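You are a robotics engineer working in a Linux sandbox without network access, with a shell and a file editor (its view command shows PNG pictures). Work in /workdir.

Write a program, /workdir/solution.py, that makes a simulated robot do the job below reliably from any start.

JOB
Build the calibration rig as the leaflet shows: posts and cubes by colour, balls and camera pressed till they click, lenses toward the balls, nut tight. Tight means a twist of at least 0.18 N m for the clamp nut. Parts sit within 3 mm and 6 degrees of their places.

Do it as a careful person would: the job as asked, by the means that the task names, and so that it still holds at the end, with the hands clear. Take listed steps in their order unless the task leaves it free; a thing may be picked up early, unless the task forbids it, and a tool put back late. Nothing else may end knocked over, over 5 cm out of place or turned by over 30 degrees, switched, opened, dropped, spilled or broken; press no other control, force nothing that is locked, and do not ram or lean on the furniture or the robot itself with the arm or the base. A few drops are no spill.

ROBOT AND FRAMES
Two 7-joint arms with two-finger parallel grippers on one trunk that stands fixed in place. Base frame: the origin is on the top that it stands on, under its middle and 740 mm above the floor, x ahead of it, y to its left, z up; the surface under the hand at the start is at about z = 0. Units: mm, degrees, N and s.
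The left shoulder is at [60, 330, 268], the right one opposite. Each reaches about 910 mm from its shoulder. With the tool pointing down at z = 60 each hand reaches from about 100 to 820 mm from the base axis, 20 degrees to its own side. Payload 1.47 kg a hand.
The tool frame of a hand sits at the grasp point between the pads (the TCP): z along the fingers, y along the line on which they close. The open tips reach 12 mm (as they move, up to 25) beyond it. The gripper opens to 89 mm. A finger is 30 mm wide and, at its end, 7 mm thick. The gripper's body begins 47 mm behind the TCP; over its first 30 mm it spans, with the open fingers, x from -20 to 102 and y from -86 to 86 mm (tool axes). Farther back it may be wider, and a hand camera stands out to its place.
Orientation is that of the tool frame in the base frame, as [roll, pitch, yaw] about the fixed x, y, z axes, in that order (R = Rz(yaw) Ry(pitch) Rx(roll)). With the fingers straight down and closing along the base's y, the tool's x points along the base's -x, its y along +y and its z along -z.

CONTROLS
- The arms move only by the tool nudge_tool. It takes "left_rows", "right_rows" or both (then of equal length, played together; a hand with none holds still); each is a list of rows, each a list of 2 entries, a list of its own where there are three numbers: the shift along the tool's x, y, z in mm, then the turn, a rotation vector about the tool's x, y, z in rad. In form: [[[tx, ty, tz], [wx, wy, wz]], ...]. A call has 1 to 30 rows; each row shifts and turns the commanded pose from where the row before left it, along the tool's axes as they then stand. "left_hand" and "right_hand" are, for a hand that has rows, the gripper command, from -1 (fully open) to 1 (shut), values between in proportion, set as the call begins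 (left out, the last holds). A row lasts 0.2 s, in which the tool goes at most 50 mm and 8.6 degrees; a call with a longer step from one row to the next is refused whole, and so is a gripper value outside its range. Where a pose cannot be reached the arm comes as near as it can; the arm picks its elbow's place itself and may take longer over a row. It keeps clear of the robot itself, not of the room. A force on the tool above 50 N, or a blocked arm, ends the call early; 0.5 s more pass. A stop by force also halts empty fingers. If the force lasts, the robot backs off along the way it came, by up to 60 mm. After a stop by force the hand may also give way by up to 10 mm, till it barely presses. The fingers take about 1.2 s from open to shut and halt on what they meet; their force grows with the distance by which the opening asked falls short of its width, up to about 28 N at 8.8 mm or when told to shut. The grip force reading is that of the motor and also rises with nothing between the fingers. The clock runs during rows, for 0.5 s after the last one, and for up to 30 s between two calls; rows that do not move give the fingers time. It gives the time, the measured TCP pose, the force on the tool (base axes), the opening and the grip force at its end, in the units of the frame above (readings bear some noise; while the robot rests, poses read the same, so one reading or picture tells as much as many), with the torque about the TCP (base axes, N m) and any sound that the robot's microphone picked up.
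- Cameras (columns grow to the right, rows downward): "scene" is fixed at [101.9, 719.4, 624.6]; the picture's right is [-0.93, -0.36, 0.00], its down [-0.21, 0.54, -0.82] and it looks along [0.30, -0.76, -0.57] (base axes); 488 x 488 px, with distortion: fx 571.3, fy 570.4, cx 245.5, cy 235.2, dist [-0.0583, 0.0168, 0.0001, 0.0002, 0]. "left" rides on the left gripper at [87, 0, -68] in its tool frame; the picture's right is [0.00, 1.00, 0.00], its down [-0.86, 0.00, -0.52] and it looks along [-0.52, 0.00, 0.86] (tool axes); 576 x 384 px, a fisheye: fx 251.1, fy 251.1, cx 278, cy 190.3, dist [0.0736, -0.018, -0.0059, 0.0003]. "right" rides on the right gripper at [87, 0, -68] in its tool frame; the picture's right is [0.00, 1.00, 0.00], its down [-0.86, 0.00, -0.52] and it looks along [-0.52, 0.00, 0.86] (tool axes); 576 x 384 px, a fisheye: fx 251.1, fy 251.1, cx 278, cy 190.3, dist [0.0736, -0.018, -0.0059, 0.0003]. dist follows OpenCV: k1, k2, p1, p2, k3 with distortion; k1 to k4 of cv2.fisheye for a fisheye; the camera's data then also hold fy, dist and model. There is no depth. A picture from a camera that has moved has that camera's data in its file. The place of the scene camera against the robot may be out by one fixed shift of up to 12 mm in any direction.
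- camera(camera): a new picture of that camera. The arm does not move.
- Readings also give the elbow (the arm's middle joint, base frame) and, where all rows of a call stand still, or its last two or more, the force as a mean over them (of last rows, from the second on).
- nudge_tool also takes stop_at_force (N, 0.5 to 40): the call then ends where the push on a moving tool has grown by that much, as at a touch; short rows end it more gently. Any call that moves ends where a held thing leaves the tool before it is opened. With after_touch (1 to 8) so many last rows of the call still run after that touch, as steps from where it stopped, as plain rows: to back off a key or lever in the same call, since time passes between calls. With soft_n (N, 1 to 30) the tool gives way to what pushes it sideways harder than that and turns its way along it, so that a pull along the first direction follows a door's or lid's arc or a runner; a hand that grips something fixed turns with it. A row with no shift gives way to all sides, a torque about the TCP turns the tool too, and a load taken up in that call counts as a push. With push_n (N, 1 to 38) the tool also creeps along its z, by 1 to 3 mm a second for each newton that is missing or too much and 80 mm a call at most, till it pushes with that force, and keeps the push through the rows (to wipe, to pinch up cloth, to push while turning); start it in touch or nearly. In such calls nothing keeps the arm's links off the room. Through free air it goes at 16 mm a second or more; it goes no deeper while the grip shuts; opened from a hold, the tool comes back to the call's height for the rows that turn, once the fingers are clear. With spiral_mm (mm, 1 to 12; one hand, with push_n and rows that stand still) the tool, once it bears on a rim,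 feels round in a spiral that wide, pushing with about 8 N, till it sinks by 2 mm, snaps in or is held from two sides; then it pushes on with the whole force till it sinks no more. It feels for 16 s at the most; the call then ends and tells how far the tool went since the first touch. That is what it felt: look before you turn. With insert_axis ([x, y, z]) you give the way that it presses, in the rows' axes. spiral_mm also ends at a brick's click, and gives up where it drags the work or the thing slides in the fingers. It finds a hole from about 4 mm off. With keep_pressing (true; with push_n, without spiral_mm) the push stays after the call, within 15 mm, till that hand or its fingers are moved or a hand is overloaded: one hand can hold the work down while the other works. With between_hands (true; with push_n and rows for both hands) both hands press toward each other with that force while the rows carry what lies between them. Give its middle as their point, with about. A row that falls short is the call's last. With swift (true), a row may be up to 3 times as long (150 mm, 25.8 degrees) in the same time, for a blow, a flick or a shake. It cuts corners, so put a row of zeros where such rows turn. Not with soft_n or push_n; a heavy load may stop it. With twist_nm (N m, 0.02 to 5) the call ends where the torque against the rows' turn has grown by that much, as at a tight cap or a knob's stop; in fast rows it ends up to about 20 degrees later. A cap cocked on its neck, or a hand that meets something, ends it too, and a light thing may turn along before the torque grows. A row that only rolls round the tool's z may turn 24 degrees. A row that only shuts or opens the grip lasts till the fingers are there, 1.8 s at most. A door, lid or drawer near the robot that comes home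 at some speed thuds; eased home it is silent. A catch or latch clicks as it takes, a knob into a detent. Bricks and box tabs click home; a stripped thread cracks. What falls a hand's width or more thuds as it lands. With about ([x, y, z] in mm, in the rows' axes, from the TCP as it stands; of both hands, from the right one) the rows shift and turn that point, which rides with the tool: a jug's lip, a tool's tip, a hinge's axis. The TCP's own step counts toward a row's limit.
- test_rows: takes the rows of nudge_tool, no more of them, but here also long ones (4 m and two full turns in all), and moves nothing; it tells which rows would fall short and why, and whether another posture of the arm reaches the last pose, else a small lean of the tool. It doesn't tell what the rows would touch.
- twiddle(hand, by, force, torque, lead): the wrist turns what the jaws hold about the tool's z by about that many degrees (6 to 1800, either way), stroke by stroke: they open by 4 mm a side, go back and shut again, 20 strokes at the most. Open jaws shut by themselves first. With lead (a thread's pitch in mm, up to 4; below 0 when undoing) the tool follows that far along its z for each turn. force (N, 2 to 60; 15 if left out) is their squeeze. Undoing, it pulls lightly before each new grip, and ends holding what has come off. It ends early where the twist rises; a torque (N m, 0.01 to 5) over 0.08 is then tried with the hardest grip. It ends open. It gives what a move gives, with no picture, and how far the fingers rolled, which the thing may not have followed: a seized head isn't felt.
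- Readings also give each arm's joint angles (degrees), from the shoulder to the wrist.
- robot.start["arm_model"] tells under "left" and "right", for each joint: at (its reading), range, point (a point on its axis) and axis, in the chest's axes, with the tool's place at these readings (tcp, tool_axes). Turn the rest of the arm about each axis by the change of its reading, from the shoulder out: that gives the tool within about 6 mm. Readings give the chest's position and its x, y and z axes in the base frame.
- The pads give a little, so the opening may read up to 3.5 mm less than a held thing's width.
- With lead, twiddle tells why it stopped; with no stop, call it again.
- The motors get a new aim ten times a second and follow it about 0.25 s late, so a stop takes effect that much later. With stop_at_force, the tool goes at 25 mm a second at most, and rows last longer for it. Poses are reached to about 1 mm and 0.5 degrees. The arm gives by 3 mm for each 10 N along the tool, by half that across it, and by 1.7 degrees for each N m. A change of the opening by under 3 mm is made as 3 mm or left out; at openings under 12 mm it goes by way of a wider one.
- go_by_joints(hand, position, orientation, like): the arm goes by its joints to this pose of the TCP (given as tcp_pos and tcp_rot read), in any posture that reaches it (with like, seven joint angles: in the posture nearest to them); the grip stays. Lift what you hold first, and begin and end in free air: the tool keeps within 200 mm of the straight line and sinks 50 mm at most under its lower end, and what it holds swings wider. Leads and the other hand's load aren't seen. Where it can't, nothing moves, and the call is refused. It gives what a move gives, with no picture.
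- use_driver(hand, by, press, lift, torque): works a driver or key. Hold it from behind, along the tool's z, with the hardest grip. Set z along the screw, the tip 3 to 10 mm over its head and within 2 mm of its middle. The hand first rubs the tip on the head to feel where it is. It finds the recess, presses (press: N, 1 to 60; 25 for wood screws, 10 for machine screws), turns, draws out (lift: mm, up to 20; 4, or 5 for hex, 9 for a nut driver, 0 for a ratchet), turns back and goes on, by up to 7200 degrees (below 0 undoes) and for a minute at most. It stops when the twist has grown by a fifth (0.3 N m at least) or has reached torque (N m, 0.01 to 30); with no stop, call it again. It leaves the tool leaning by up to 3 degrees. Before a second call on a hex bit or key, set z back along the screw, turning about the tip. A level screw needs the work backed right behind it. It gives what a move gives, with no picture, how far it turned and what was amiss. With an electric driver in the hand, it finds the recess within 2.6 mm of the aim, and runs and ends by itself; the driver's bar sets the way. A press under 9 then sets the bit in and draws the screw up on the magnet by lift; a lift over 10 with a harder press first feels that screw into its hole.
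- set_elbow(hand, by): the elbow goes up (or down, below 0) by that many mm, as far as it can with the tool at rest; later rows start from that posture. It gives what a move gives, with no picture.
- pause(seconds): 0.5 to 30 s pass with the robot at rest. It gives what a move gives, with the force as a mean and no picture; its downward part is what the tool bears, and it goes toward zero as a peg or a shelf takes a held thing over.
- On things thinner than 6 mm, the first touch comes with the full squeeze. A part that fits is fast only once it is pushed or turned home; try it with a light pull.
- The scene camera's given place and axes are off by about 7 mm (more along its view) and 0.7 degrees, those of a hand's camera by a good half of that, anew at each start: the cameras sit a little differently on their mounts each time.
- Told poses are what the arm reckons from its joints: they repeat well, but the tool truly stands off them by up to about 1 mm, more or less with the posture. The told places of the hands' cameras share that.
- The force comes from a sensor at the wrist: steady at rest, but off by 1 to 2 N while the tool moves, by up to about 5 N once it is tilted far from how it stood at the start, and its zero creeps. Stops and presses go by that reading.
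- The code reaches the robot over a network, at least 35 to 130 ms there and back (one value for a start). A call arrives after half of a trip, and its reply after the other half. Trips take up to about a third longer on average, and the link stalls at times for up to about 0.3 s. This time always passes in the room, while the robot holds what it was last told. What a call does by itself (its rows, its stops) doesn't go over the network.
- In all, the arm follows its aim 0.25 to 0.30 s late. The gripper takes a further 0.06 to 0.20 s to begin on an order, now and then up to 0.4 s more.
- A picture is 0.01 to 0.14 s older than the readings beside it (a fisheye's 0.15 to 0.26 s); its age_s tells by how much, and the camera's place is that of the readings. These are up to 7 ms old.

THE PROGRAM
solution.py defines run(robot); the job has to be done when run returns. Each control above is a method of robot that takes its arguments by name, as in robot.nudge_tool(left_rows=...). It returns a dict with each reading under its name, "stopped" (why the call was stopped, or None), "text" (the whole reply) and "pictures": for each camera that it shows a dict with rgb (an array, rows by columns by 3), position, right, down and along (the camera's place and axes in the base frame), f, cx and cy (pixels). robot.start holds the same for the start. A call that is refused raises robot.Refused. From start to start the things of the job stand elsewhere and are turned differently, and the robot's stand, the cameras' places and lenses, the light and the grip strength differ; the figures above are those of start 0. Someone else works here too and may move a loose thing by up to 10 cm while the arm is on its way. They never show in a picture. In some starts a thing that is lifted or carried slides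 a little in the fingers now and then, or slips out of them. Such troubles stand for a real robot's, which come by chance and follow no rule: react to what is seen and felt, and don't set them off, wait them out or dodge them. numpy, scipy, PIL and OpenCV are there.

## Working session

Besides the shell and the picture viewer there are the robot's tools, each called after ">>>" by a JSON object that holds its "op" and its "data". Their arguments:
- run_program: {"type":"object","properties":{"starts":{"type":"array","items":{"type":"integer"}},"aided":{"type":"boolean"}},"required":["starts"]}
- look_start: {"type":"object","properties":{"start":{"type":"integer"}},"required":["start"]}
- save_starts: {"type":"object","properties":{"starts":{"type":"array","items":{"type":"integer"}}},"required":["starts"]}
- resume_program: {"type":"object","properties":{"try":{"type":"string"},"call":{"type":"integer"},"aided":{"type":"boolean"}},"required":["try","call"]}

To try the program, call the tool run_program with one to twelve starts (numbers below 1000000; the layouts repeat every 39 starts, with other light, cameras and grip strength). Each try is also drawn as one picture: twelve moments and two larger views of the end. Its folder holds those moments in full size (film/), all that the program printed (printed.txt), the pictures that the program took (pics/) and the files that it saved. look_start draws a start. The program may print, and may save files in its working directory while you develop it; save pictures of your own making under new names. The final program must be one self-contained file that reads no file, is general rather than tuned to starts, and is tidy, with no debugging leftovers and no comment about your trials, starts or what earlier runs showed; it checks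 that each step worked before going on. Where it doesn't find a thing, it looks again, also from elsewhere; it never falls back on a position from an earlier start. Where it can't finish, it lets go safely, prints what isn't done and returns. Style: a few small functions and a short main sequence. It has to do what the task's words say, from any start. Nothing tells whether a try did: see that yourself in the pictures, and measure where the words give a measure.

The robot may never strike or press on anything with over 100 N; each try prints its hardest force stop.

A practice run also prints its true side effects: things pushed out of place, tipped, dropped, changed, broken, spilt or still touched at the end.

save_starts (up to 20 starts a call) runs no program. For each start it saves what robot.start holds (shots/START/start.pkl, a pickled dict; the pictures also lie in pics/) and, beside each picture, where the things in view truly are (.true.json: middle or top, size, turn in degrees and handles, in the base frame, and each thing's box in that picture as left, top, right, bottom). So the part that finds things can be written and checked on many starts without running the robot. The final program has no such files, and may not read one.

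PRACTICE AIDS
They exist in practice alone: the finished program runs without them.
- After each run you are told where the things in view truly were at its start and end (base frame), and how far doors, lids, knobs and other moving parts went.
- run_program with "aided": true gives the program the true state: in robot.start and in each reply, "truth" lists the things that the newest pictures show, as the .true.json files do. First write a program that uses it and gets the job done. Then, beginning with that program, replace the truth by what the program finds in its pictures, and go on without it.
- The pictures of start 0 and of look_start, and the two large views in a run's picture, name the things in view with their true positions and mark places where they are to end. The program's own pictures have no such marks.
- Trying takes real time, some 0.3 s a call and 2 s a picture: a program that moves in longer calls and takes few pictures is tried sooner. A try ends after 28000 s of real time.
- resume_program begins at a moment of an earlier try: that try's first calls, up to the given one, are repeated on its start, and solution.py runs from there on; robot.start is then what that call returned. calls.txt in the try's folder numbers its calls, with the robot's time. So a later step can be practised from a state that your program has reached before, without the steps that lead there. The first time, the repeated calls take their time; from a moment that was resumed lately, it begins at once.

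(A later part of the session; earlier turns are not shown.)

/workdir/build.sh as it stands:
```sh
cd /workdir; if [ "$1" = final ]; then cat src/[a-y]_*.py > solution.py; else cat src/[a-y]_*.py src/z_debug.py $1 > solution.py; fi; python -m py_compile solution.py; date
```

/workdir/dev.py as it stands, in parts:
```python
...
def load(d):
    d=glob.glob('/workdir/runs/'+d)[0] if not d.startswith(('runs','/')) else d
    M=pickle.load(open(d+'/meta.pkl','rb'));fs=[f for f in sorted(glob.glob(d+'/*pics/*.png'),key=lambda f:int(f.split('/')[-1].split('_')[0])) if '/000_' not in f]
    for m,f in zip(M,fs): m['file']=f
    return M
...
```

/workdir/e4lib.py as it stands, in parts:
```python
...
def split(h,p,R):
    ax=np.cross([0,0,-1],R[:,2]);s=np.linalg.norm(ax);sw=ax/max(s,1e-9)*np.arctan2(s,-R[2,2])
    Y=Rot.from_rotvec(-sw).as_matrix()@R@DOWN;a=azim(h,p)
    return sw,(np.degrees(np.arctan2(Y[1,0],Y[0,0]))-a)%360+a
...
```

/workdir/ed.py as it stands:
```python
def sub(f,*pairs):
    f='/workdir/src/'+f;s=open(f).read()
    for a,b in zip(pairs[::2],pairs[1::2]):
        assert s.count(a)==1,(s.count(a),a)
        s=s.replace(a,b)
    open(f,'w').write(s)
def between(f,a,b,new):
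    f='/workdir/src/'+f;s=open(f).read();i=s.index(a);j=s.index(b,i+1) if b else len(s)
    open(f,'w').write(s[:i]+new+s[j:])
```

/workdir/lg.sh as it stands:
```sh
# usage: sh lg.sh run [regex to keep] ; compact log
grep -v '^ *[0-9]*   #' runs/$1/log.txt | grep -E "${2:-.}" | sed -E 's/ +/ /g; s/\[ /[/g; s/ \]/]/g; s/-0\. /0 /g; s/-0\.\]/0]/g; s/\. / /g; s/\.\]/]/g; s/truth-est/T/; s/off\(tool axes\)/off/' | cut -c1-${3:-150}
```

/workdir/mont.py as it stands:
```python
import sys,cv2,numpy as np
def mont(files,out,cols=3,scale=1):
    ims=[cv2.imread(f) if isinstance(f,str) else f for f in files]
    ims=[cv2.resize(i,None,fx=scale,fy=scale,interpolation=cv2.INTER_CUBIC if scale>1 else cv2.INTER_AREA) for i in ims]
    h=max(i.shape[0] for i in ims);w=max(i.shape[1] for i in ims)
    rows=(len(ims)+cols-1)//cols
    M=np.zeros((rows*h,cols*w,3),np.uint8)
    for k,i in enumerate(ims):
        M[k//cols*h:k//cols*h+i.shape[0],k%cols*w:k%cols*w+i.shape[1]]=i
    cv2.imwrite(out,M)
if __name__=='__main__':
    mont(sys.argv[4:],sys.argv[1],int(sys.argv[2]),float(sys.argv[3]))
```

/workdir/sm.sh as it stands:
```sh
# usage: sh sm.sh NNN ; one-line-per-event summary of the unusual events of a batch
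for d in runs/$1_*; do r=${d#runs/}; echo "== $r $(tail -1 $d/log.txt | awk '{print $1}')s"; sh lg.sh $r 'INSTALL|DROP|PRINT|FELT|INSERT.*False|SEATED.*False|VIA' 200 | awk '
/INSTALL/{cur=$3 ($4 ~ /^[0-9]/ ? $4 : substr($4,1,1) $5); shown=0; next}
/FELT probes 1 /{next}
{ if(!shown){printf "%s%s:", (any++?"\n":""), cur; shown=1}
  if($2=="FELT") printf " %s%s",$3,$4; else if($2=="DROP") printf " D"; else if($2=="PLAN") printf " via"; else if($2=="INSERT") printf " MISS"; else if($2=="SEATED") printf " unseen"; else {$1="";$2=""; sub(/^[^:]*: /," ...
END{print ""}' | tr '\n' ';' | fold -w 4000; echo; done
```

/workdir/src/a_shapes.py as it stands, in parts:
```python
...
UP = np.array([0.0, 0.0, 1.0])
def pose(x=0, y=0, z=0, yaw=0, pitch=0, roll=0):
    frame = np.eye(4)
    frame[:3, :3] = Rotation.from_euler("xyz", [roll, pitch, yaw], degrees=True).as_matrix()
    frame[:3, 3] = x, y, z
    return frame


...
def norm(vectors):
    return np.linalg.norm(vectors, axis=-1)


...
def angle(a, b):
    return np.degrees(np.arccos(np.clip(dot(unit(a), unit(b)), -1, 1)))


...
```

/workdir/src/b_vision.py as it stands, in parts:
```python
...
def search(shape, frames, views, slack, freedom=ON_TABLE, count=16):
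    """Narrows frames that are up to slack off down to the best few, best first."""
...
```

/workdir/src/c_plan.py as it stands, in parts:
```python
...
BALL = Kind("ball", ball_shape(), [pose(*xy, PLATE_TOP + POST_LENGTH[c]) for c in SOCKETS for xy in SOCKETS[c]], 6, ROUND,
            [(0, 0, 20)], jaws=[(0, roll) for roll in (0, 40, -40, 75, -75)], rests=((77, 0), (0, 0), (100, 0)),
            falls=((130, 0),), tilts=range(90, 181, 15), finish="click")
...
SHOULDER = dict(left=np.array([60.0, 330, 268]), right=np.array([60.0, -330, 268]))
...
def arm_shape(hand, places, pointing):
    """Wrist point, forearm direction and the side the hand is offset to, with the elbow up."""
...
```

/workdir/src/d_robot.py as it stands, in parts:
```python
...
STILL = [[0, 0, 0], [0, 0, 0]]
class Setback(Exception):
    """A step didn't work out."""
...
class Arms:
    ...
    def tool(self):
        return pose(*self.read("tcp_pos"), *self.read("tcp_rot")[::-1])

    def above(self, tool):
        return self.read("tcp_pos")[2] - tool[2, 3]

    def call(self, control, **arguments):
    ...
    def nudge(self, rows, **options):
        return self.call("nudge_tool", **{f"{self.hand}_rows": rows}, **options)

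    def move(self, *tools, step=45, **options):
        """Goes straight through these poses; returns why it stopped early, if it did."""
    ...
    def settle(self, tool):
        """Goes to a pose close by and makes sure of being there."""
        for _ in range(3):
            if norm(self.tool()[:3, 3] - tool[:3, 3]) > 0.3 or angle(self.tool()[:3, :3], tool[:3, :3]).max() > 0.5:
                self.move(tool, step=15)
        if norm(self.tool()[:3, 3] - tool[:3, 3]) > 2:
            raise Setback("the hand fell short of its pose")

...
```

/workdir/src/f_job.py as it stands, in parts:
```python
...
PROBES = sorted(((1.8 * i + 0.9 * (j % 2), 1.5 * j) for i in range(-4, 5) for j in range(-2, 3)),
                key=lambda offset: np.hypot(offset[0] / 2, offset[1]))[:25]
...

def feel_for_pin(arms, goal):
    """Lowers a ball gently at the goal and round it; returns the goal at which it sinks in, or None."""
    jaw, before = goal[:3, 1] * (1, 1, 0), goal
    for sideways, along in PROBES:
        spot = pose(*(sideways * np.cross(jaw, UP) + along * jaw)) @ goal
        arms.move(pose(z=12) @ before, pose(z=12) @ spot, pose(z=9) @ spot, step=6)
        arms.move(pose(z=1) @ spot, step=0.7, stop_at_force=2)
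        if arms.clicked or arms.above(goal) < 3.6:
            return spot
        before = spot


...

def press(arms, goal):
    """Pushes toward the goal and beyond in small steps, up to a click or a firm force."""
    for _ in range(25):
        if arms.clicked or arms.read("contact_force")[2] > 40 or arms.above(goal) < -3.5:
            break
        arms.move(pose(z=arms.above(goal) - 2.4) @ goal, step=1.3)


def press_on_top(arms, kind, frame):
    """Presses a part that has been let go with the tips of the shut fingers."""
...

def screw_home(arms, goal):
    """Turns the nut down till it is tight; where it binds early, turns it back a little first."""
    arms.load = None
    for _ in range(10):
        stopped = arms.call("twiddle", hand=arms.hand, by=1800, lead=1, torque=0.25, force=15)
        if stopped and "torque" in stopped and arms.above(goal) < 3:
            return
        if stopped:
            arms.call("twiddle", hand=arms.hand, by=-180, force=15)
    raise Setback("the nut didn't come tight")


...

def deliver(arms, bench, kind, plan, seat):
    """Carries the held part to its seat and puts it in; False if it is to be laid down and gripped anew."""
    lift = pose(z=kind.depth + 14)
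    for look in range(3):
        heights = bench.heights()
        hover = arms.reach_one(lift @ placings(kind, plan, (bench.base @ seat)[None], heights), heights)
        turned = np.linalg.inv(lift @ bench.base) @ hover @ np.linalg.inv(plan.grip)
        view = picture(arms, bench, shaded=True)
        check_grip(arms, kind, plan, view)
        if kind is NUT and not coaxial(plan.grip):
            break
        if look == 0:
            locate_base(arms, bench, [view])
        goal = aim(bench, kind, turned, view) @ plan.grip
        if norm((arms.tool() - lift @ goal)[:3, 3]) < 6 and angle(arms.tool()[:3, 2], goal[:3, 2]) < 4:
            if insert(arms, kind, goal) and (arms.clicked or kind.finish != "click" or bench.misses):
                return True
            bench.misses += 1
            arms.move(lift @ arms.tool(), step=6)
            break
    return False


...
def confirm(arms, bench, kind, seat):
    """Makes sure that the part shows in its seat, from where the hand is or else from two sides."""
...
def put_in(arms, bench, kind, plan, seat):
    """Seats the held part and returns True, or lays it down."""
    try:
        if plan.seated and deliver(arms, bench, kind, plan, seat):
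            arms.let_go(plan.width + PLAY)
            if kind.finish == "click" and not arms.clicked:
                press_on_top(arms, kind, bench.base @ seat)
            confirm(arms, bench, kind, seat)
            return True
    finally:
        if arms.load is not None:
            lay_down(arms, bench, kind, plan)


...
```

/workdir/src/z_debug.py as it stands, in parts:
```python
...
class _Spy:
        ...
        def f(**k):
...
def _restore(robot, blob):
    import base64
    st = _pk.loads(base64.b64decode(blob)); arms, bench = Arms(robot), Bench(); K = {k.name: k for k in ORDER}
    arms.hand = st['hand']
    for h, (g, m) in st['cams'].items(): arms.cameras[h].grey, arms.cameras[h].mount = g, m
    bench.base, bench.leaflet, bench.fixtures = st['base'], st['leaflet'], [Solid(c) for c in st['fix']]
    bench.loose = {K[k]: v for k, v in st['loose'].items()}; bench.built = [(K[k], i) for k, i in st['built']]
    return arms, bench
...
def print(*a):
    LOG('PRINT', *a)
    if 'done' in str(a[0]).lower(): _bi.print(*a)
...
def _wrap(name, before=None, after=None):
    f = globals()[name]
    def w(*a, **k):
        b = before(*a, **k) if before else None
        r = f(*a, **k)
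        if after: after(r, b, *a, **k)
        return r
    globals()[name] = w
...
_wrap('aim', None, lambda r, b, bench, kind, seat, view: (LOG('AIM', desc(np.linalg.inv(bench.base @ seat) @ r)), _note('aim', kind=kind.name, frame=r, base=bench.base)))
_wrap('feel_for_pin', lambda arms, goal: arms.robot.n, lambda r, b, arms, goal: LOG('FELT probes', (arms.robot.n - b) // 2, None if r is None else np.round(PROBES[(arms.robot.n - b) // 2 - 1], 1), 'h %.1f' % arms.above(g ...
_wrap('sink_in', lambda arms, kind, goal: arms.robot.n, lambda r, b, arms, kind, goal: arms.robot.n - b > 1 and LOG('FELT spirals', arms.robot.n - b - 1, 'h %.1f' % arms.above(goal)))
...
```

```bash
cd /workdir && cat > nutlog.sh <<'E'
for d in runs/$1; do [ -f $d/log.txt ] || continue; printf "%s: " ${d#runs/}; awk '/INSTALL nut/{n=1} /INSTALL camera/{n=0} n' $d/log.txt | python3 -c "
import sys,re
o=[]
for l in sys.stdin:
    m=re.search(r't\d+ \[(\S+), (\S+), (\S+)\]',l)
    if 'settle<insert' in l: z0=float(m[3])-16;p=m
    elif 'sink_in' in l and m: o.append('%s%.1f(%.1f,%.1f)'%('s' if 'move<' not in l else 't',float(m[3])-z0,float(m[1])-float(p[1]),float(m[2])-float(p[2])))
    elif 'screw_home' in l and m: o.append('%s%s@%.1f'%(re.search(r'rolled: (-?\d+)',l)[1],'!'*('STOP' in l),float(m[3])-z0))
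    elif 'SEATED' in l: o.append(re.sub(' +',' ',l.split('nut')[1].strip()))
    elif 'INSERT nut False' in l: o.append('MISS')
print(' '.join(o[:12]))"; done
E
sh nutlog.sh '0[12][89123]_*' | grep -v ': $' | sed 's/_start/:/'; awk '/INSTALL nut/{n=1} n' runs/023_start13/log.txt | grep sink_in | head -3 | cut -c1-420
```

```text
018:18: 1100@3.8 900@1.8 139!@0.9 True [-0.3 0.3 0. ] 0.2 deg 0.50
019:3: t8.0(-0.3,0.2) 1040@5.5 900@3.3 240!@2.6 True [-0.2 -0.3 0.3] 0.3 deg 0.49
019:4: t5.9(-1.0,-0.9) 1030@4.5 900@3.1 239!@3.2 -180@3.6 167!@3.1 -180@3.3 161!@2.9 True [-0.5 -0.4 -0. ] 0.5 deg 0.45
019:8: t6.0(1.4,0.7) 1120@4.4 900@2.3 363!@1.0 True [ 0.5 -0. -0.2] 0.3 deg 0.50
021:29: t5.6(-0.1,0.7) 1070@3.2 900@2.0 183!@1.7 True [-0.7 0.5 0.1] 0.2 deg 0.49
021:35: t7.6(0.4,0.0) s7.8(-4.3,1.8) s7.8(-8.9,4.0) MISS t5.1(0.3,-0.4) 1150@1.8 900@-1.6 116!@-1.5 True [ 0.2 0.1 -0. ] 0.2 deg 0.48
022:15: t8.7(1.1,1.0) s9.3(-3.6,4.1) MISS t6.7(-0.1,-1.0) 1020@5.5 900@3.3 240!@2.1 True [ 0.4 -0.8 0.3] 0.5 deg 0.45
023:10: t6.1(0.8,0.3) 1050@3.9 900@2.7 205!@3.4 -180@4.0 177!@3.9 -180@4.1 166!@4.7 -180@5.0 166!@4.9 -180@5.2 169!@4.4
023:11: t5.8(0.0,0.3) 1040@2.8 900@0.6 238!@0.5 True [-0.5 0.2 0.2] 0.3 deg 0.50
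023:12: t6.5(-1.0,-0.1) 1110@4.2 900@3.3 138!@3.2 -180@3.4 174!@2.7 True [-0.4 -0.6 0.3] 0.6 deg 0.50
023:13: t8.0(0.7,0.1) s8.0(-3.1,2.3) MISS t6.6(0.6,0.0) 1040@3.4 900@1.8 238!@1.0 True [-0.2 -0.4 -0. ] 0.2 deg 0.52
023:14: t8.9(0.0,-0.3) s9.3(-4.0,0.9) MISS t10.0(0.3,0.9) s6.1(-0.9,-5.1) 1090@4.6 900@3.1 183!@2.6 True [ 1.1 -0.2 0.2] 0.5 deg 0.42
023:16: t9.3(1.4,0.0) s9.2(-2.2,1.6) MISS t5.9(0.1,0.7) 1040@3.8 900@2.1 239!@1.5 True [ 0.3 0.2 -0.1] 0.3 deg 0.43
023:7: t7.0(-0.4,-0.1) 1110@4.9 900@2.9 139!@2.3 True [-0.3 -0.1 0.1] 0.2 deg 0.42
023:9: t10.0(0.0,-0.1) s6.0(-3.5,2.4) 980@5.0 900@2.0 288!@1.8 True [-0.4 0.6 0.2] 0.6 deg 0.54
1908   #840 move<sink_in<insert l t1537 [429.4, 96.1, 165.9] [-180.0, -0.6, -41.6] F [-0.2, -0.2, 0.1] w 26.9 J [22, -2, 10, 130, 1, 51, -10] STOP stopped in row 6 (left hand): the force on the tool changed by as much as was asked; the c 
1951   #841 sink_in<insert l t1554 [425.6, 98.3, 165.9] [179.9, -1.3, -41.6] F [1.0, -2.0, 8.2] w 26.9 J [22, -3, 10, 132, 1, 50, -10]  the left tool went since the first touch: [-4.3, 2.8, 0.1]
2065   #895 move<sink_in<insert l t1653 [429.1, 96.3, 164.9] [-180.0, 0.0, -41.7] F [-0.1, -0.3, 0.3] w 26.9 J [33, -2, -1, 130, 0, 52, -9] STOP stopped in row 7 (left hand): the force on the tool changed by as much as was asked; the c 
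```

```bash
cd /workdir && cat > inslog.py <<'E'
import sys,re,glob
kind,depth=sys.argv[2],float(sys.argv[3])
for d in sorted(glob.glob('runs/%s/log.txt'%sys.argv[1])):
    o=[];on=False
    for l in open(d):
        if 'INSTALL' in l: on=kind in l
        if not on: continue
        m=re.search(r't\d+ \[(\S+), (\S+), (\S+)\].*F \[\S+, \S+, (\S+)\]',l)
        if 'settle<insert' in l: z0=float(m[3])-depth-6;p=m
        elif 'sink_in' in l and m: o.append('%s%.1f(%.1f,%.1f)'%('s' if 'move<' not in l else 't',float(m[3])-z0,float(m[1])-float(p[1]),float(m[2])-float(p[2]))+'C'*('heard' in l))
        elif 'move<feel' in l and m and float(m[3])-z0<depth+1.5: o.append('f%.1f'%(float(m[3])-z0)+'C'*('heard' in l))
        elif 'move<press' in l and m and 'heard' in l: o.append('C%.1f'%(float(m[3])-z0))
        elif 'SEATED' in l: o.append(re.sub(' +',' ',l.split(kind)[1].split('truth')[0].strip()))
        elif 'INSERT' in l and 'False' in l: o.append('MISS')
    if o: print(d[5:-8].replace('_start',':'),' '.join(o[:int(sys.argv[4])]))
E
python inslog.py '0[12][89123]_*' camera 4 14; python inslog.py '02[123]_*' bracket 16 6
```

```text
018:18 f0.1 C-1.8 True [0.1 0.1 0.2] 0.8 deg 0.23
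019:3 t0.7(-0.3,-1.4) C-1.0 True [-0.7 0.1 0.1] 0.9 deg 0.15
019:4 t0.0(0.0,-0.1) C-1.5 True [ 0. -0.4 0.4] 0.8 deg 0.18
019:8 t2.4(0.3,-0.3) C-0.7 True [ 0.4 -0.8 0.4] 1.0 deg 0.41
021:35 t4.2(-0.4,0.3) s1.7(0.8,3.1) C-0.3 True [0.2 0.1 0.7] 0.9 deg 0.34
022:15 t5.0(1.1,1.2) s2.1(5.9,-2.6) C-0.8 True [ 1.1 -0.7 1.3] 1.6 deg 0.25
023:11 t2.6(-0.2,0.6) s2.3(4.0,3.6) MISS t2.6(0.5,1.3) s0.9(-1.9,-4.0) C-0.5 False [0.2 0.3 0.3] 0.7 deg -0.04 True [-1.1 -2.6 -0.5] 2.1 deg 0.42
023:12 t0.1(-1.3,-0.6) C-1.9 False [0.5 0.2 0.2] 0.6 deg 0.12 True [ 0.2 -2.7 -1.2] 2.4 deg 0.49
023:13 t1.8(1.4,-0.1) C-0.6 True [-1. -0.9 0.7] 0.3 deg 0.33
023:14 t0.8(0.0,0.6) C-0.9 True [ 1.3 -0.4 -0.9] 1.4 deg 0.33
023:16 t3.6(2.0,-0.2) s3.2(4.5,-5.9) MISS t0.6(-1.2,-0.8) C-0.8 False [ 0.2 0.3 -0.4] 0.6 deg 0.10 True [-1.5 0.2 0.3] 2.7 deg 0.24
023:7 t3.4(-0.5,-1.1) s-0.9(-4.3,3.8)C True [-0.6 1.5 0.8] 1.8 deg 0.37
023:9 t1.7(1.5,-1.3) C-0.2 True [1.3 0.3 0.6] 3.5 deg 0.42
021:17 t-0.7(-0.5,0.5) True [-0.8 -0.2 -0.7] 3.1 deg 0.68
021:2 t0.1(0.8,-1.6) True [ 0.1 -0.1 -0.4] 3.2 deg 0.53
021:29 t-0.4(0.4,-0.6) True [ 0.2 -0.6 -0.8] 3.7 deg 0.55
021:35 t0.5(-0.9,-0.9) True [-0.5 0.2 -0.1] 1.5 deg 0.46
021:5 t-0.5(1.1,0.1) True [ 0.1 0.5 -1.4] 3.6 deg 0.63
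021:6 t0.2(1.1,0.7) True [0.1 0.1 0.3] 1.5 deg 0.63
022:15 t0.4(0.3,0.2) True [ 0.4 0.1 -0.2] 2.9 deg 0.52
023:10 t0.7(0.7,-1.4) True [ 0.1 -0.3 0.2] 1.9 deg 0.52
023:11 t0.3(1.1,1.6) True [ 0.6 -0.2 -0. ] 3.6 deg 0.71
023:12 t0.4(0.2,-0.1) True [-0.2 -0.4 -0.1] 3.3 deg 0.49
023:13 t0.0(-0.2,0.1) True [-0.6 0.4 -0.4] 3.9 deg 0.44
023:14 t1.1(-0.3,0.1) True [ 0.3 -0.4 -0.9] 3.7 deg 0.70
023:16 t0.7(0.6,-0.2) True [ 0. -0.3 -0.3] 2.3 deg 0.53
023:7 t0.9(0.7,-0.7) True [-0.1 0.2 -0.2] 3.5 deg 0.53
023:9 t17.7(-0.6,-0.6) s2.1(-5.7,2.5) True [-0.7 0. -0.3] 3.1 deg 0.57
```

```bash
cd /workdir && awk '/INSTALL ball 5/{n=1} /INSTALL bracket/{n=0} n' runs/023_start12/log.txt | grep -B3 -E "PRINT|PLAN" | grep -v "PIC\|^--" | sed -E 's/ +/ /g; s/ F \[[^]]*\]//; s/<(put_in|move_part|install|build_step|deliver)//g' | head -30 | cut -c1-210; awk '/INSTALL ball 2/{n=1} /INSTALL ball 3/{n=0} n' runs/023_start13/log.txt | grep -B5 -E "PRINT" | grep -v "PIC\|^--" | sed -E 's/ +/ /g; s/ F \[[^]]*\]//; s/<(put_in|move_part|install|build_step|deliver)//g' | cut -c1-230; python - <<'E'
import pickle
s=pickle.load(open('/workdir/shots/0/start.pkl','rb'))
m=s['arm_model']['right'];print([j['range'] for j in (m['joints'] if isinstance(m,dict) else m)])
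E
```

```text
1420 #634 move<travel<reach_one<look_at r t1095 [164.9, -209.8, 164.0] [179.8, 16.4, 29.8] w 40.0 J [64, -52, -19, 165, -9, 82, 27] 
1428 SEEN ball [ 96.8 -256.1 6.9] [-130.5 -74.8 0. ] 0.32 truth-est [ 0.6 0. -1.1] yaw 139.0 tilt 77
1428 PLAN ball right seated cost 4.8 w 24.1 tilts 35 40 hold [ 8. -0. 17.9]
1432 #637 set_opening<pick r t1101 [164.9, -209.7, 164.2] [179.8, 16.4, 29.8] w 40.0 J [64, -52, -19, 165, -9, 82, 27] 
1433 #638 move<travel<pick r t1103 [113.5, -237.2, 92.1] [-179.9, 33.6, 48.9] w 40.0 J [75, -33, -24, 170, -7, 75, 14] right hand out of reach, approached as far as the arm can: row 7 (row 7: the arm would meet
1433 PRINT ball: the arm didn't get there: out of reach
1467 #652 move<travel<reach_one<look_at r t1136 [166.6, -208.9, 164.3] [-180.0, 16.1, 30.0] w 40.0 J [63, -52, -19, 165, -8, 81, 26] 
1472 SEEN ball [ 96.2 -256.1 7. ] [-131.9 -75.2 -0. ] 0.33 truth-est [ 1. 0.3 -1.1] yaw 139.0 tilt 77
1479 PLAN ball right VIA [146.2 28.8 7.5] [-127.6 29.2 -75.1] cost 14.3 w 33.2 tilts 44 1 hold [11.5 4.5 21. ]
1486 #655 set_opening<pick r t1148 [166.5, -208.9, 164.3] [-180.0, 16.1, 29.5] w 48.8 J [63, -52, -19, 165, -8, 81, 26] 
1489 #656 move<travel<pick r t1151 [140.4, -156.1, 122.5] [-177.8, 15.7, 81.4] w 48.8 J [84, -37, -18, 165, -12, 68, -4] 
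1491 #657 move<travel<pick r t1154 [104.9, -231.1, 211.8] [177.1, 40.7, 127.4] w 48.8 J [105, -47, 2, 160, -16, 104, -21] right hand out of reach, approached as far as the arm can: row 11 (row 11: the arm would
1491 PRINT ball: the arm didn't get there: out of reach
1525 #671 move<travel<reach_one<look_at r t1188 [166.1, -208.6, 164.0] [-179.6, 15.9, 30.2] w 48.8 J [62, -52, -18, 165, -8, 81, 25] 
1531 SEEN ball [ 95.9 -255.5 6.9] [-133.9 -74.8 0. ] 0.31 truth-est [ 1. -0. -1.1] yaw 139.0 tilt 77
1538 PLAN ball right VIA [ 173.8 -133.8 7.5] [-95. -70.2 48.3] cost 14.1 w 30.1 tilts 39 41 hold [ 8. -3. 17.7]
1545 #674 set_opening<pick r t1200 [166.1, -208.4, 164.1] [-179.6, 15.9, 30.3] w 46.0 J [62, -52, -18, 165, -8, 81, 25] 
1547 #675 move<travel<pick r t1203 [122.1, -232.6, 94.4] [179.4, 38.1, 4.4] w 46.0 J [57, -34, -32, 170, 0, 74, 30] right hand out of reach, approached as far as the arm can: row 8 (row 8: the arm would meet th
1548 #676 raise_elbow<travel<pick r t1204 [122.2, -232.5, 94.2] [179.3, 37.8, 4.6] w 46.0 J [38, -30, -10, 170, 11, 74, 20] 
1548 PRINT ball: the arm didn't get there: out of reach
1583 #690 move<travel<reach_one<look_at r t1238 [166.0, -208.7, 164.3] [-179.6, 16.0, 30.1] w 46.0 J [43, -50, 0, 165, 4, 80, 12] 
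1588 SEEN ball [ 96.6 -255.9 6.7] [-132.2 -74. 0. ] 0.28 truth-est [ 0.6 0.2 -1.1] yaw 139.0 tilt 77
1594 PLAN ball right VIA [ 146.2 -268.8 7.5] [-85. -70.2 -48.3] cost 16.6 w 30.2 tilts 38 41 hold [ 8. 3. 17.7]
1601 #693 set_opening<pick r t1249 [165.8, -208.7, 164.2] [-179.7, 16.0, 30.2] w 46.0 J [43, -50, 0, 165, 4, 80, 12] 
1604 #694 move<travel<pick r t1252 [109.1, -236.2, 89.8] [-179.7, 37.6, 88.6] w 46.0 J [64, -27, 14, 168, -2, 75, -13] right hand out of reach, approached as far as the arm can: row 10 (row 10: the arm would me
1604 PRINT ball: the arm didn't get there: out of reach
1638 #708 move<travel<reach_one<look_at r t1284 [166.7, -208.6, 164.2] [179.9, 16.0, 30.1] w 46.0 J [41, -50, 2, 165, 5, 80, 11] 
1643 SEEN ball [ 98.7 -258.6 15.5] [ 57.6 -80. -180. ] 0.25 truth-est [-0. 1.2 -1. ] yaw 139.0 tilt 77
1650 PLAN ball right seated cost 29.1 w 24.1 tilts 40 60 hold [ 8. -0. 17.9]
1825 #790 move<travel<reach_one<look_at r t1444 [172.7, -84.3, 91.9] [-180.0, 16.2, 135.2] w 39.6 J [56, -20, 20, 161, -10, 47, -54] 
1318 SEEN ball [ 151.4 -273.4 8.4] [134.7 -76.8 -0. ] 0.37 truth-est [ 0.3 -0.2 -1.9] yaw 46.0 tilt 77
1318 PLAN ball right seated cost 5.3 w 24.1 tilts 37 40 hold [ 8. -0. 17.9]
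1322 #538 set_opening<pick r t1001 [195.2, -230.4, 163.7] [179.8, 15.9, 59.9] w 40.5 J [31, -49, 12, 164, 2, 79, -24] 
1324 #539 move<travel<pick r t1004 [225.4, -244.8, 118.6] [-170.2, 23.9, -1.8] w 40.5 J [9, -32, 1, 164, 16, 70, 6] 
1326 #540 move<travel<pick r t1006 [172.2, -287.7, 90.4] [-179.0, 36.4, -43.0] w 40.5 J [-8, -34, -7, 174, 15, 73, 22] right hand out of reach, approached as far as the arm can: row 7 (row 7: the arm would meet the robot's body; s
1326 PRINT ball: the arm didn't get there: out of reachTraceback (most recent call last):
  File "<stdin>", line 3, in <module>
KeyError: 'joints'
```

```bash
cd /workdir && cat > r1.py <<'E'
from dev import *
import re
R=[]
for f in glob.glob('runs/0[12][89123]_*/log.txt'):
    for l in open(f):
        m=re.search(r' ([lr]) t\d+ (\[.*?\]) (\[.*?\]) .* J (\[.*?\])',l)
        if m:
            h=dict(l='left',r='right')[m[1]];T=pose(*eval(m[2]),*eval(m[3])[::-1]);J=eval(m[4])
            w,fo,s=arm_shape(h,T[None,:3,3],T[None,:3,2]);line=w[0]-SHOULDER[h]
            why=re.search(r'\(row \d+: (.*?)[;)]',l)
            R.append((norm(line[:2]),line[2],J[3],why[1] if why else '',f[5:-8].replace('_start',':'),np.int_(T[:3,3]),angle(T[:3,2],-UP)))
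import collections
print(collections.Counter(r[3] for r in R))
print('; '.join('%.0f,%.0f J%d'%r[:3] for r in R if 'body' in r[3]))
A=np.array([r[:3] for r in R if not r[3]])
for z in range(-60,300,30):
    k=(A[:,1]>=z)&(A[:,1]<z+30)
    if k.any(): print(z,k.sum(),np.sort(np.unique(A[k,0].round()))[:6],A[k,2].max())
E
python r1.py
```

```text
Counter({'': 23024, 'the arm would meet the other arm': 27, "the arm would meet the robot's body": 17, 'joint 7 at its end (1 is at the shoulder': 5})
158,197 J158; 184,187 J156; 189,150 J160; 189,151 J160; 181,190 J156; 185,187 J156; 189,152 J160; 151,216 J156; 190,150 J160; 189,206 J153; 193,149 J160; 191,210 J152; 179,72 J170; 167,176 J160; 180,66 J170; 190,64 J168; 162,63 J174
-60 33 [356. 357. 457. 458. 489. 490.] 136.0
-30 187 [176. 184. 185. 188. 190. 191.] 173.0
0 2040 [136. 137. 149. 150. 151. 152.] 181.0
30 3290 [132. 144. 146. 150. 151. 152.] 180.0
60 5161 [133. 141. 146. 149. 150. 151.] 178.0
90 2425 [ 85. 109. 135. 150. 151. 152.] 181.0
120 3369 [145. 149. 150. 151. 152. 153.] 171.0
150 1953 [150. 151. 152. 153. 154. 155.] 165.0
180 973 [152. 154. 155. 156. 157. 158.] 161.0
210 874 [148. 149. 150. 151. 152. 153.] 157.0
240 2587 [133. 150. 152. 173. 174. 179.] 150.0
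270 86 [201. 202. 203. 204. 205. 222.] 140.0
```

```bash
cd /workdir && cat mont.py; ls runs/023_start11/film | tr '\n' ' '; python -c "
import cv2;print(cv2.imread('runs/023_start11/film.png').shape)"
```

```text
import sys,cv2,numpy as np
def mont(files,out,cols=3,scale=1):
    ims=[cv2.imread(f) if isinstance(f,str) else f for f in files]
    ims=[cv2.resize(i,None,fx=scale,fy=scale,interpolation=cv2.INTER_CUBIC if scale>1 else cv2.INTER_AREA) for i in ims]
    h=max(i.shape[0] for i in ims);w=max(i.shape[1] for i in ims)
    rows=(len(ims)+cols-1)//cols
    M=np.zeros((rows*h,cols*w,3),np.uint8)
    for k,i in enumerate(ims):
        M[k//cols*h:k//cols*h+i.shape[0],k%cols*w:k%cols*w+i.shape[1]]=i
    cv2.imwrite(out,M)
if __name__=='__main__':
    mont(sys.argv[4:],sys.argv[1],int(sys.argv[2]),float(sys.argv[3]))
00_0s.png 01_39s.png 02_89s.png 03_158s.png 04_229s.png 05_320s.png 06_533s.png 07_731s.png 08_902s.png 09_1057s.png 10_1407s.png 11_1575s.png (1000, 1280, 3)
```

View /workdir/runs/023_start11/film.png

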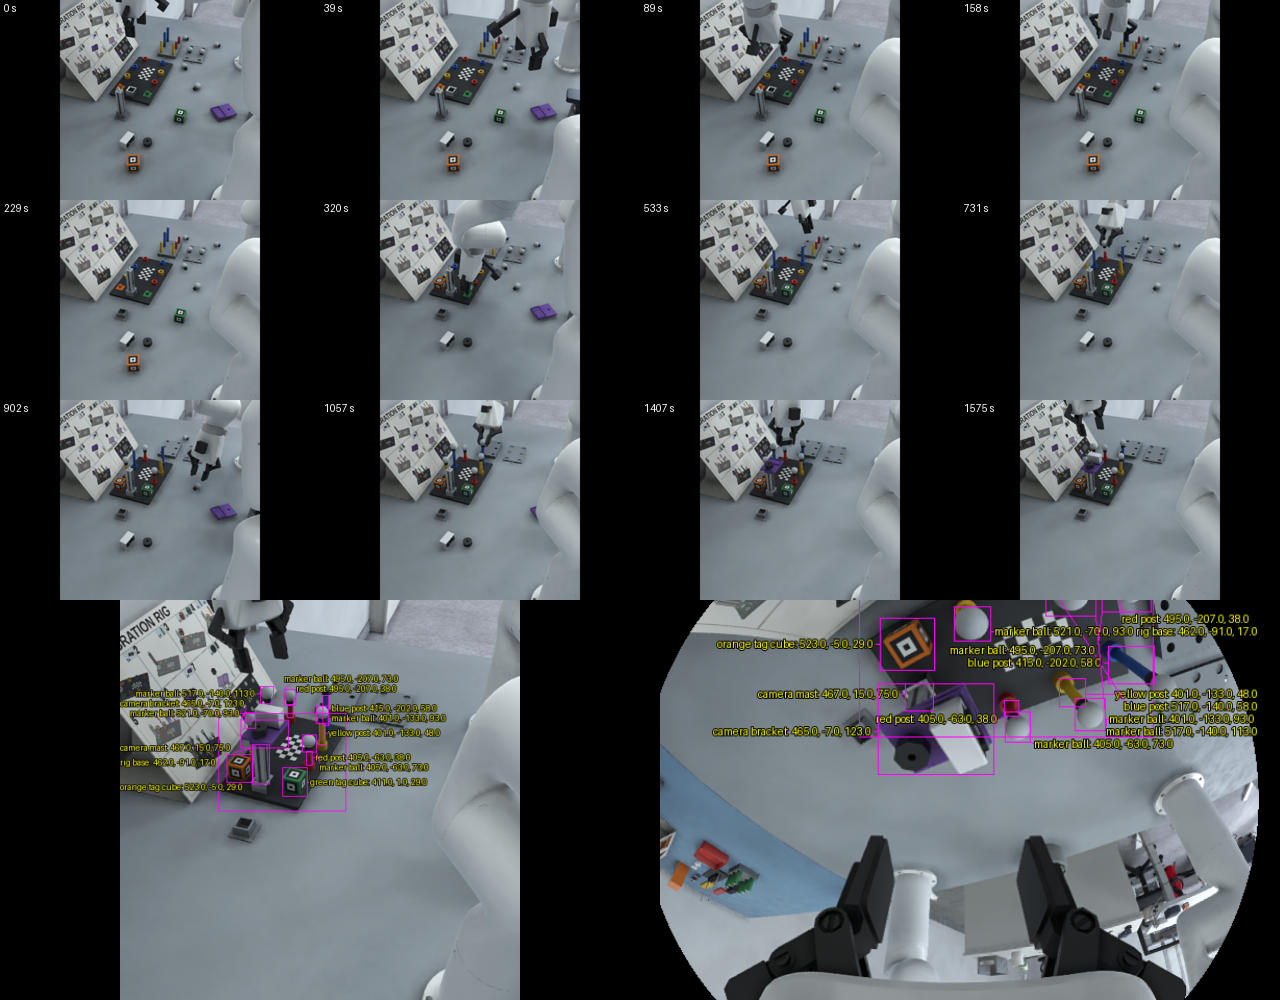

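```bash
cd /workdir && python - <<'E'
from ed import *
between('f_job.py','def feel_for_pin','def press(','''def probe(arms, kind, goal):
    """Touches down at the goal and round it, for seats that sway; returns the goal at which the part sinks in, or None."""
    jaw, before, sunk = goal[:3, 1] * (1, 1, 0), goal, max(kind.depth - 2.4, 2.3)
    clear, close = pose(z=kind.depth + 6), pose(z=kind.depth + 3)
    for sideways, along in PROBES:
        spot = pose(*(sideways * np.cross(jaw, UP) + along * jaw)) @ goal
        arms.move(clear @ before, clear @ spot, close @ spot, step=6)
        arms.move(pose(z=sunk - 2.6) @ spot, step=0.7, stop_at_force=2 if kind is BALL else 4)
        if arms.clicked or arms.above(goal) < sunk:
            return spot
        before = spot


def sink_in(arms, kind, goal):
    """Lowers the part, feeling round if it meets a rim; True if it sinks to the goal."""
    arms.move(pose(z=-3) @ goal, step=2.5, stop_at_force=4)
    for highest in (np.inf, kind.depth - 2):
        if 3.5 < arms.above(goal) < highest:
            arms.nudge([STILL] * 2, push_n=10, spiral_mm=5, insert_axis=(-arms.tool()[2, :3]).tolist())
    return arms.above(goal) <= 3.5


''')
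between('f_job.py','def screw_home','def deliver','''def screw_home(arms):
    """Turns the nut down till it is tight; where it binds within its first turns, turns it back and tries anew."""
    arms.load, turned = None, 0
    for _ in range(8):
        stopped = arms.call("twiddle", hand=arms.hand, by=1800, lead=1, torque=0.25)
        turned += arms.state["fingers rolled"]
        if stopped and "torque" in stopped and turned > 2 * 360:
            return
        if stopped:
            arms.call("twiddle", hand=arms.hand, by=-180)
    raise Setback("the nut didn't come tight")


def insert(arms, kind, goal):
    """Puts the part into its seat by feel, and presses or screws it home; True if it went in."""
    arms.clicked = False
    arms.settle(pose(z=kind.depth + 6) @ goal)
    if not kind.finish:
        return sink_in(arms, kind, goal)
    spot = probe(arms, kind, goal)
    if spot is not None and kind.finish == "click":
        press(arms, spot)
    elif spot is not None:
        screw_home(arms)
    return spot is not None


''')
sub('f_job.py','''                press_on_top(arms, kind, bench.base @ seat)
            confirm(arms, bench, kind, seat)
''','''                press_on_top(arms, kind, bench.base @ seat)
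            elif kind.finish != "click":
                confirm(arms, bench, kind, seat)
''')
sub('z_debug.py',"_wrap('feel_for_pin', lambda arms, goal: arms.robot.n, lambda r, b, arms, goal:","_wrap('probe', lambda arms, k, goal: arms.robot.n, lambda r, b, arms, k, goal:")
E
grep -n "twiddle" runs/023_start11/calls.txt | cut -c1-200
```

```text
677:677 1234.9 s twiddle
678:678 1298.2 s twiddle
679:679 1334.2 s twiddle
```

```bash
cd /workdir && python - <<'E'
from ed import *
sub('f_job.py','arms.state["fingers rolled"]','arms.state.get("fingers rolled", 0)','turned > 2 * 360','turned > 4 * 360')
E
cat res.py; cat s1.py | cut -c1-200
```

```text
# python res.py RUN KIND INDEX -> tmp/state.py with BLOB of the bench state at that install event
import pickle,base64,sys
run,kind,idx=sys.argv[1],sys.argv[2],int(sys.argv[3])
e=[e for e in pickle.load(open(f'/workdir/runs/{run}/ev.pkl','rb')) if e['what']=='install' and e['kind']==kind and e['index']==idx][0]
open('/workdir/tmp/state.py','w').write('BLOB=%r\n'%base64.b64encode(pickle.dumps(e['state'])));print('call',e['state']['call'])
def run(robot):
    arms, bench = Arms(robot), Bench()
    first_survey(arms, bench)
    _note('install', kind='mast', index=0, state=_state(arms, bench), tools={h: (arms.state[h+'_tcp_pos'], arms.state[h+'_tcp_rot']) for h in SHOULDER})
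```

```bash
cd /workdir && cat > resume.sh <<'E'
# sh resume.sh RUN KIND INDEX [extra.py]
python res.py "$1" "$2" "$3"; cat >> tmp/state.py <<'F'
_A, _B = Arms, Bench
def run(robot, _run=run):
    global Arms, Bench, first_survey
    a, b = _restore(robot, BLOB); b.parked = {h: np.array(a.state[h + '_tcp_pos']) for h in SHOULDER}
    Arms, Bench, first_survey = lambda r: a, lambda: b, lambda *x: 0
    _run(robot)
F
sh build.sh "$4 tmp/state.py"
E
sh resume.sh 023_start16 nut 0
```

```text
call 889
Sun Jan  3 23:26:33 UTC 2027
```

>>> {"op": "resume_program", "data": {"try": "023_start16", "call": 889}}

```text
start 16: the program ran to its end; ended at 1897 s after 94 calls; force stops 0; side effects: none; picture: runs/024_start16/film.png
truly, at the start (base frame, mm): rig base middle [396.0, 16.0, 17.0], turned -172.0 degrees; red post middle [392.0, -242.0, 29.0], turned -90.0 degrees; yellow post middle [392.0, -138.0, 39.0], turned -90.0 degrees; blue post middle [448.0, -190.0, 49.0], turned -90.0 degrees; red post middle [392.0, -190.0, 29.0], turned -90.0 degrees; blue post middle [448.0, -242.0, 49.0], turned -90.0 degrees; yellow post middle [448.0, -138.0, 39.0], turned -90.0 degrees; green tag cube middle [268.0, 249.0, 17.0], turned 96.0 degrees; orange tag cube middle [373.0, 342.0, 17.0], turned -41.0 degrees; camera mast middle [460.0, 270.0, 66.0], turned -90.0 degrees; camera bracket middle [485.0, 372.0, 9.0], turned -159.0 degrees; marker ball middle [181.0, -156.0, 11.0], turned -62.0 degrees; marker ball middle [272.0, -190.0, 19.0], turned -90.0 degrees; marker ball middle [120.0, -191.0, 11.0], turned -91.0 degrees; marker ball middle [328.0, -138.0, 19.0], turned -90.0 degrees; marker ball middle [328.0, -190.0, 19.0], turned -90.0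 degrees
truly, at the end (base frame, mm): rig base middle [396.0, 16.0, 17.0], turned -172.0 degrees; red post middle [413.0, 76.0, 38.0], turned -113.0 degrees; yellow post middle [428.0, -39.0, 48.0], turned -61.0 degrees; blue post middle [359.0, -47.0, 58.0], turned -26.0 degrees; red post middle [289.0, -39.0, 38.0], turned -79.0 degrees; blue post middle [278.0, 40.0, 58.0], turned -55.0 degrees; yellow post middle [343.0, 67.0, 48.0], turned -19.0 degrees; green tag cube middle [478.0, 83.0, 29.0], turned -172.0 degrees; orange tag cube middle [492.0, -28.0, 29.0], turned -82.0 degrees; camera mast middle [501.0, 30.0, 75.0], turned -82.0 degrees; camera bracket middle [479.0, 27.0, 123.0], turned -173.0 degrees; marker ball middle [289.0, -39.0, 73.0], turned 48.0 degrees; marker ball middle [343.0, 67.0, 93.0], turned 45.0 degrees; marker ball middle [413.0, 76.0, 73.0], turned 47.0 degrees; marker ball middle [278.0, 40.0, 113.0], turned -91.0 degrees; marker ball middle [428.0, -39.0, 93.0], turned -132.0 degrees
Done: the rig is built.
```

```bash
cd /workdir; d=$(ls -d runs/024*); sh lg.sh ${d#runs/} '' 130; sed -i "s/'move<feel' in l/('move<feel' in l or 'move<probe' in l)/" inslog.py; python inslog.py '024*' nut 10 20;  python inslog.py '024*' camera 4 20
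```

```text
1165 INSTALL nut 0 call 0 MB 107 cpu 2
1175 SEEN nut [401.5 211.9 0.1] [9.9 0 0] 0.69 
1176 PLAN nut left seated cost 1.7 w 26.8 tilts 0 0 hold [0 0 18.8]
1196 GRIP nut foot [0.3 -0.3 0.2] rot [0.1 -0.5 0.5] 0.53->0.60 
1197 BASE moved [-0.5 -0.5] [394.9 15.8 0] [-172.5 0 0] 0.28
1197 AIM [0 0 0] [0 0 0]
1240 FELT probes 6 [0.9 -1.5] h 6.0
1518 INSERT nut True off [-0.3 -0.7 -1.7] dz 1.7 F [-0.5, -0.2, -0.3] 
1521 SEATED nut True [0.1 0 0] 0.2 deg 0.44 
1521 INSTALL camera 0 call 45 MB 211 cpu 5
1533 SEEN camera [434.9 476.7 0] [-112.7 0 0] 0.49 
1533 PLAN camera left seated cost 0.2 w 46.0 tilts 0 0 hold [0 0 10.2]
1560 GRIP camera foot [-0.8 0.5 0] rot [0.3 -0.3 0] 0.13->0.31 
1575 BASE moved [-0.2 0.3] [394.7 16.1 0] [-172.4 0 0] 0.14
1575 AIM [-0.2 -0.4 0] [-0.7 0 0]
1589 GRIP camera foot [-0.1 -0.1 0.3] rot [0.2 0 0] 0.29->0.32 
1589 AIM [-0.3 -0.4 0] [-0.5 0 0]
1599 FELT probes 1 [0 0] h 1.5
1615 INSERT camera True off [-0.3 0.3 -0.1] dz 0.1 F [-9.5, -0.7, 21.4] click
1620 PRINT Done: the rig is built.
024:16 f11.3 f9.5 f9.4 f9.3 f9.1 f9.2 f5.2 True [ 0.1 -0. 0. ] 0.2 deg 0.44
024:16 f1.8 C0.4
```

```bash
cd /workdir && sed -i 's|/FELT probes 1 /{next}|/FELT (probes\|spirals) 1 /{next} /rig is built/{next}|' sm.sh && sed -i 's/probes\\|spirals/probes|spirals/' sm.sh && sh sm.sh 023 | tail -4 && sh build.sh
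```

```text
== 023_start7 2426s
ball2: via;ball4: via;ball5: [it isn't where it was seen];
== 023_start9 2725s
ball1: probes2;ball5: [it isn't where it was seen];
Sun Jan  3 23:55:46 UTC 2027
```

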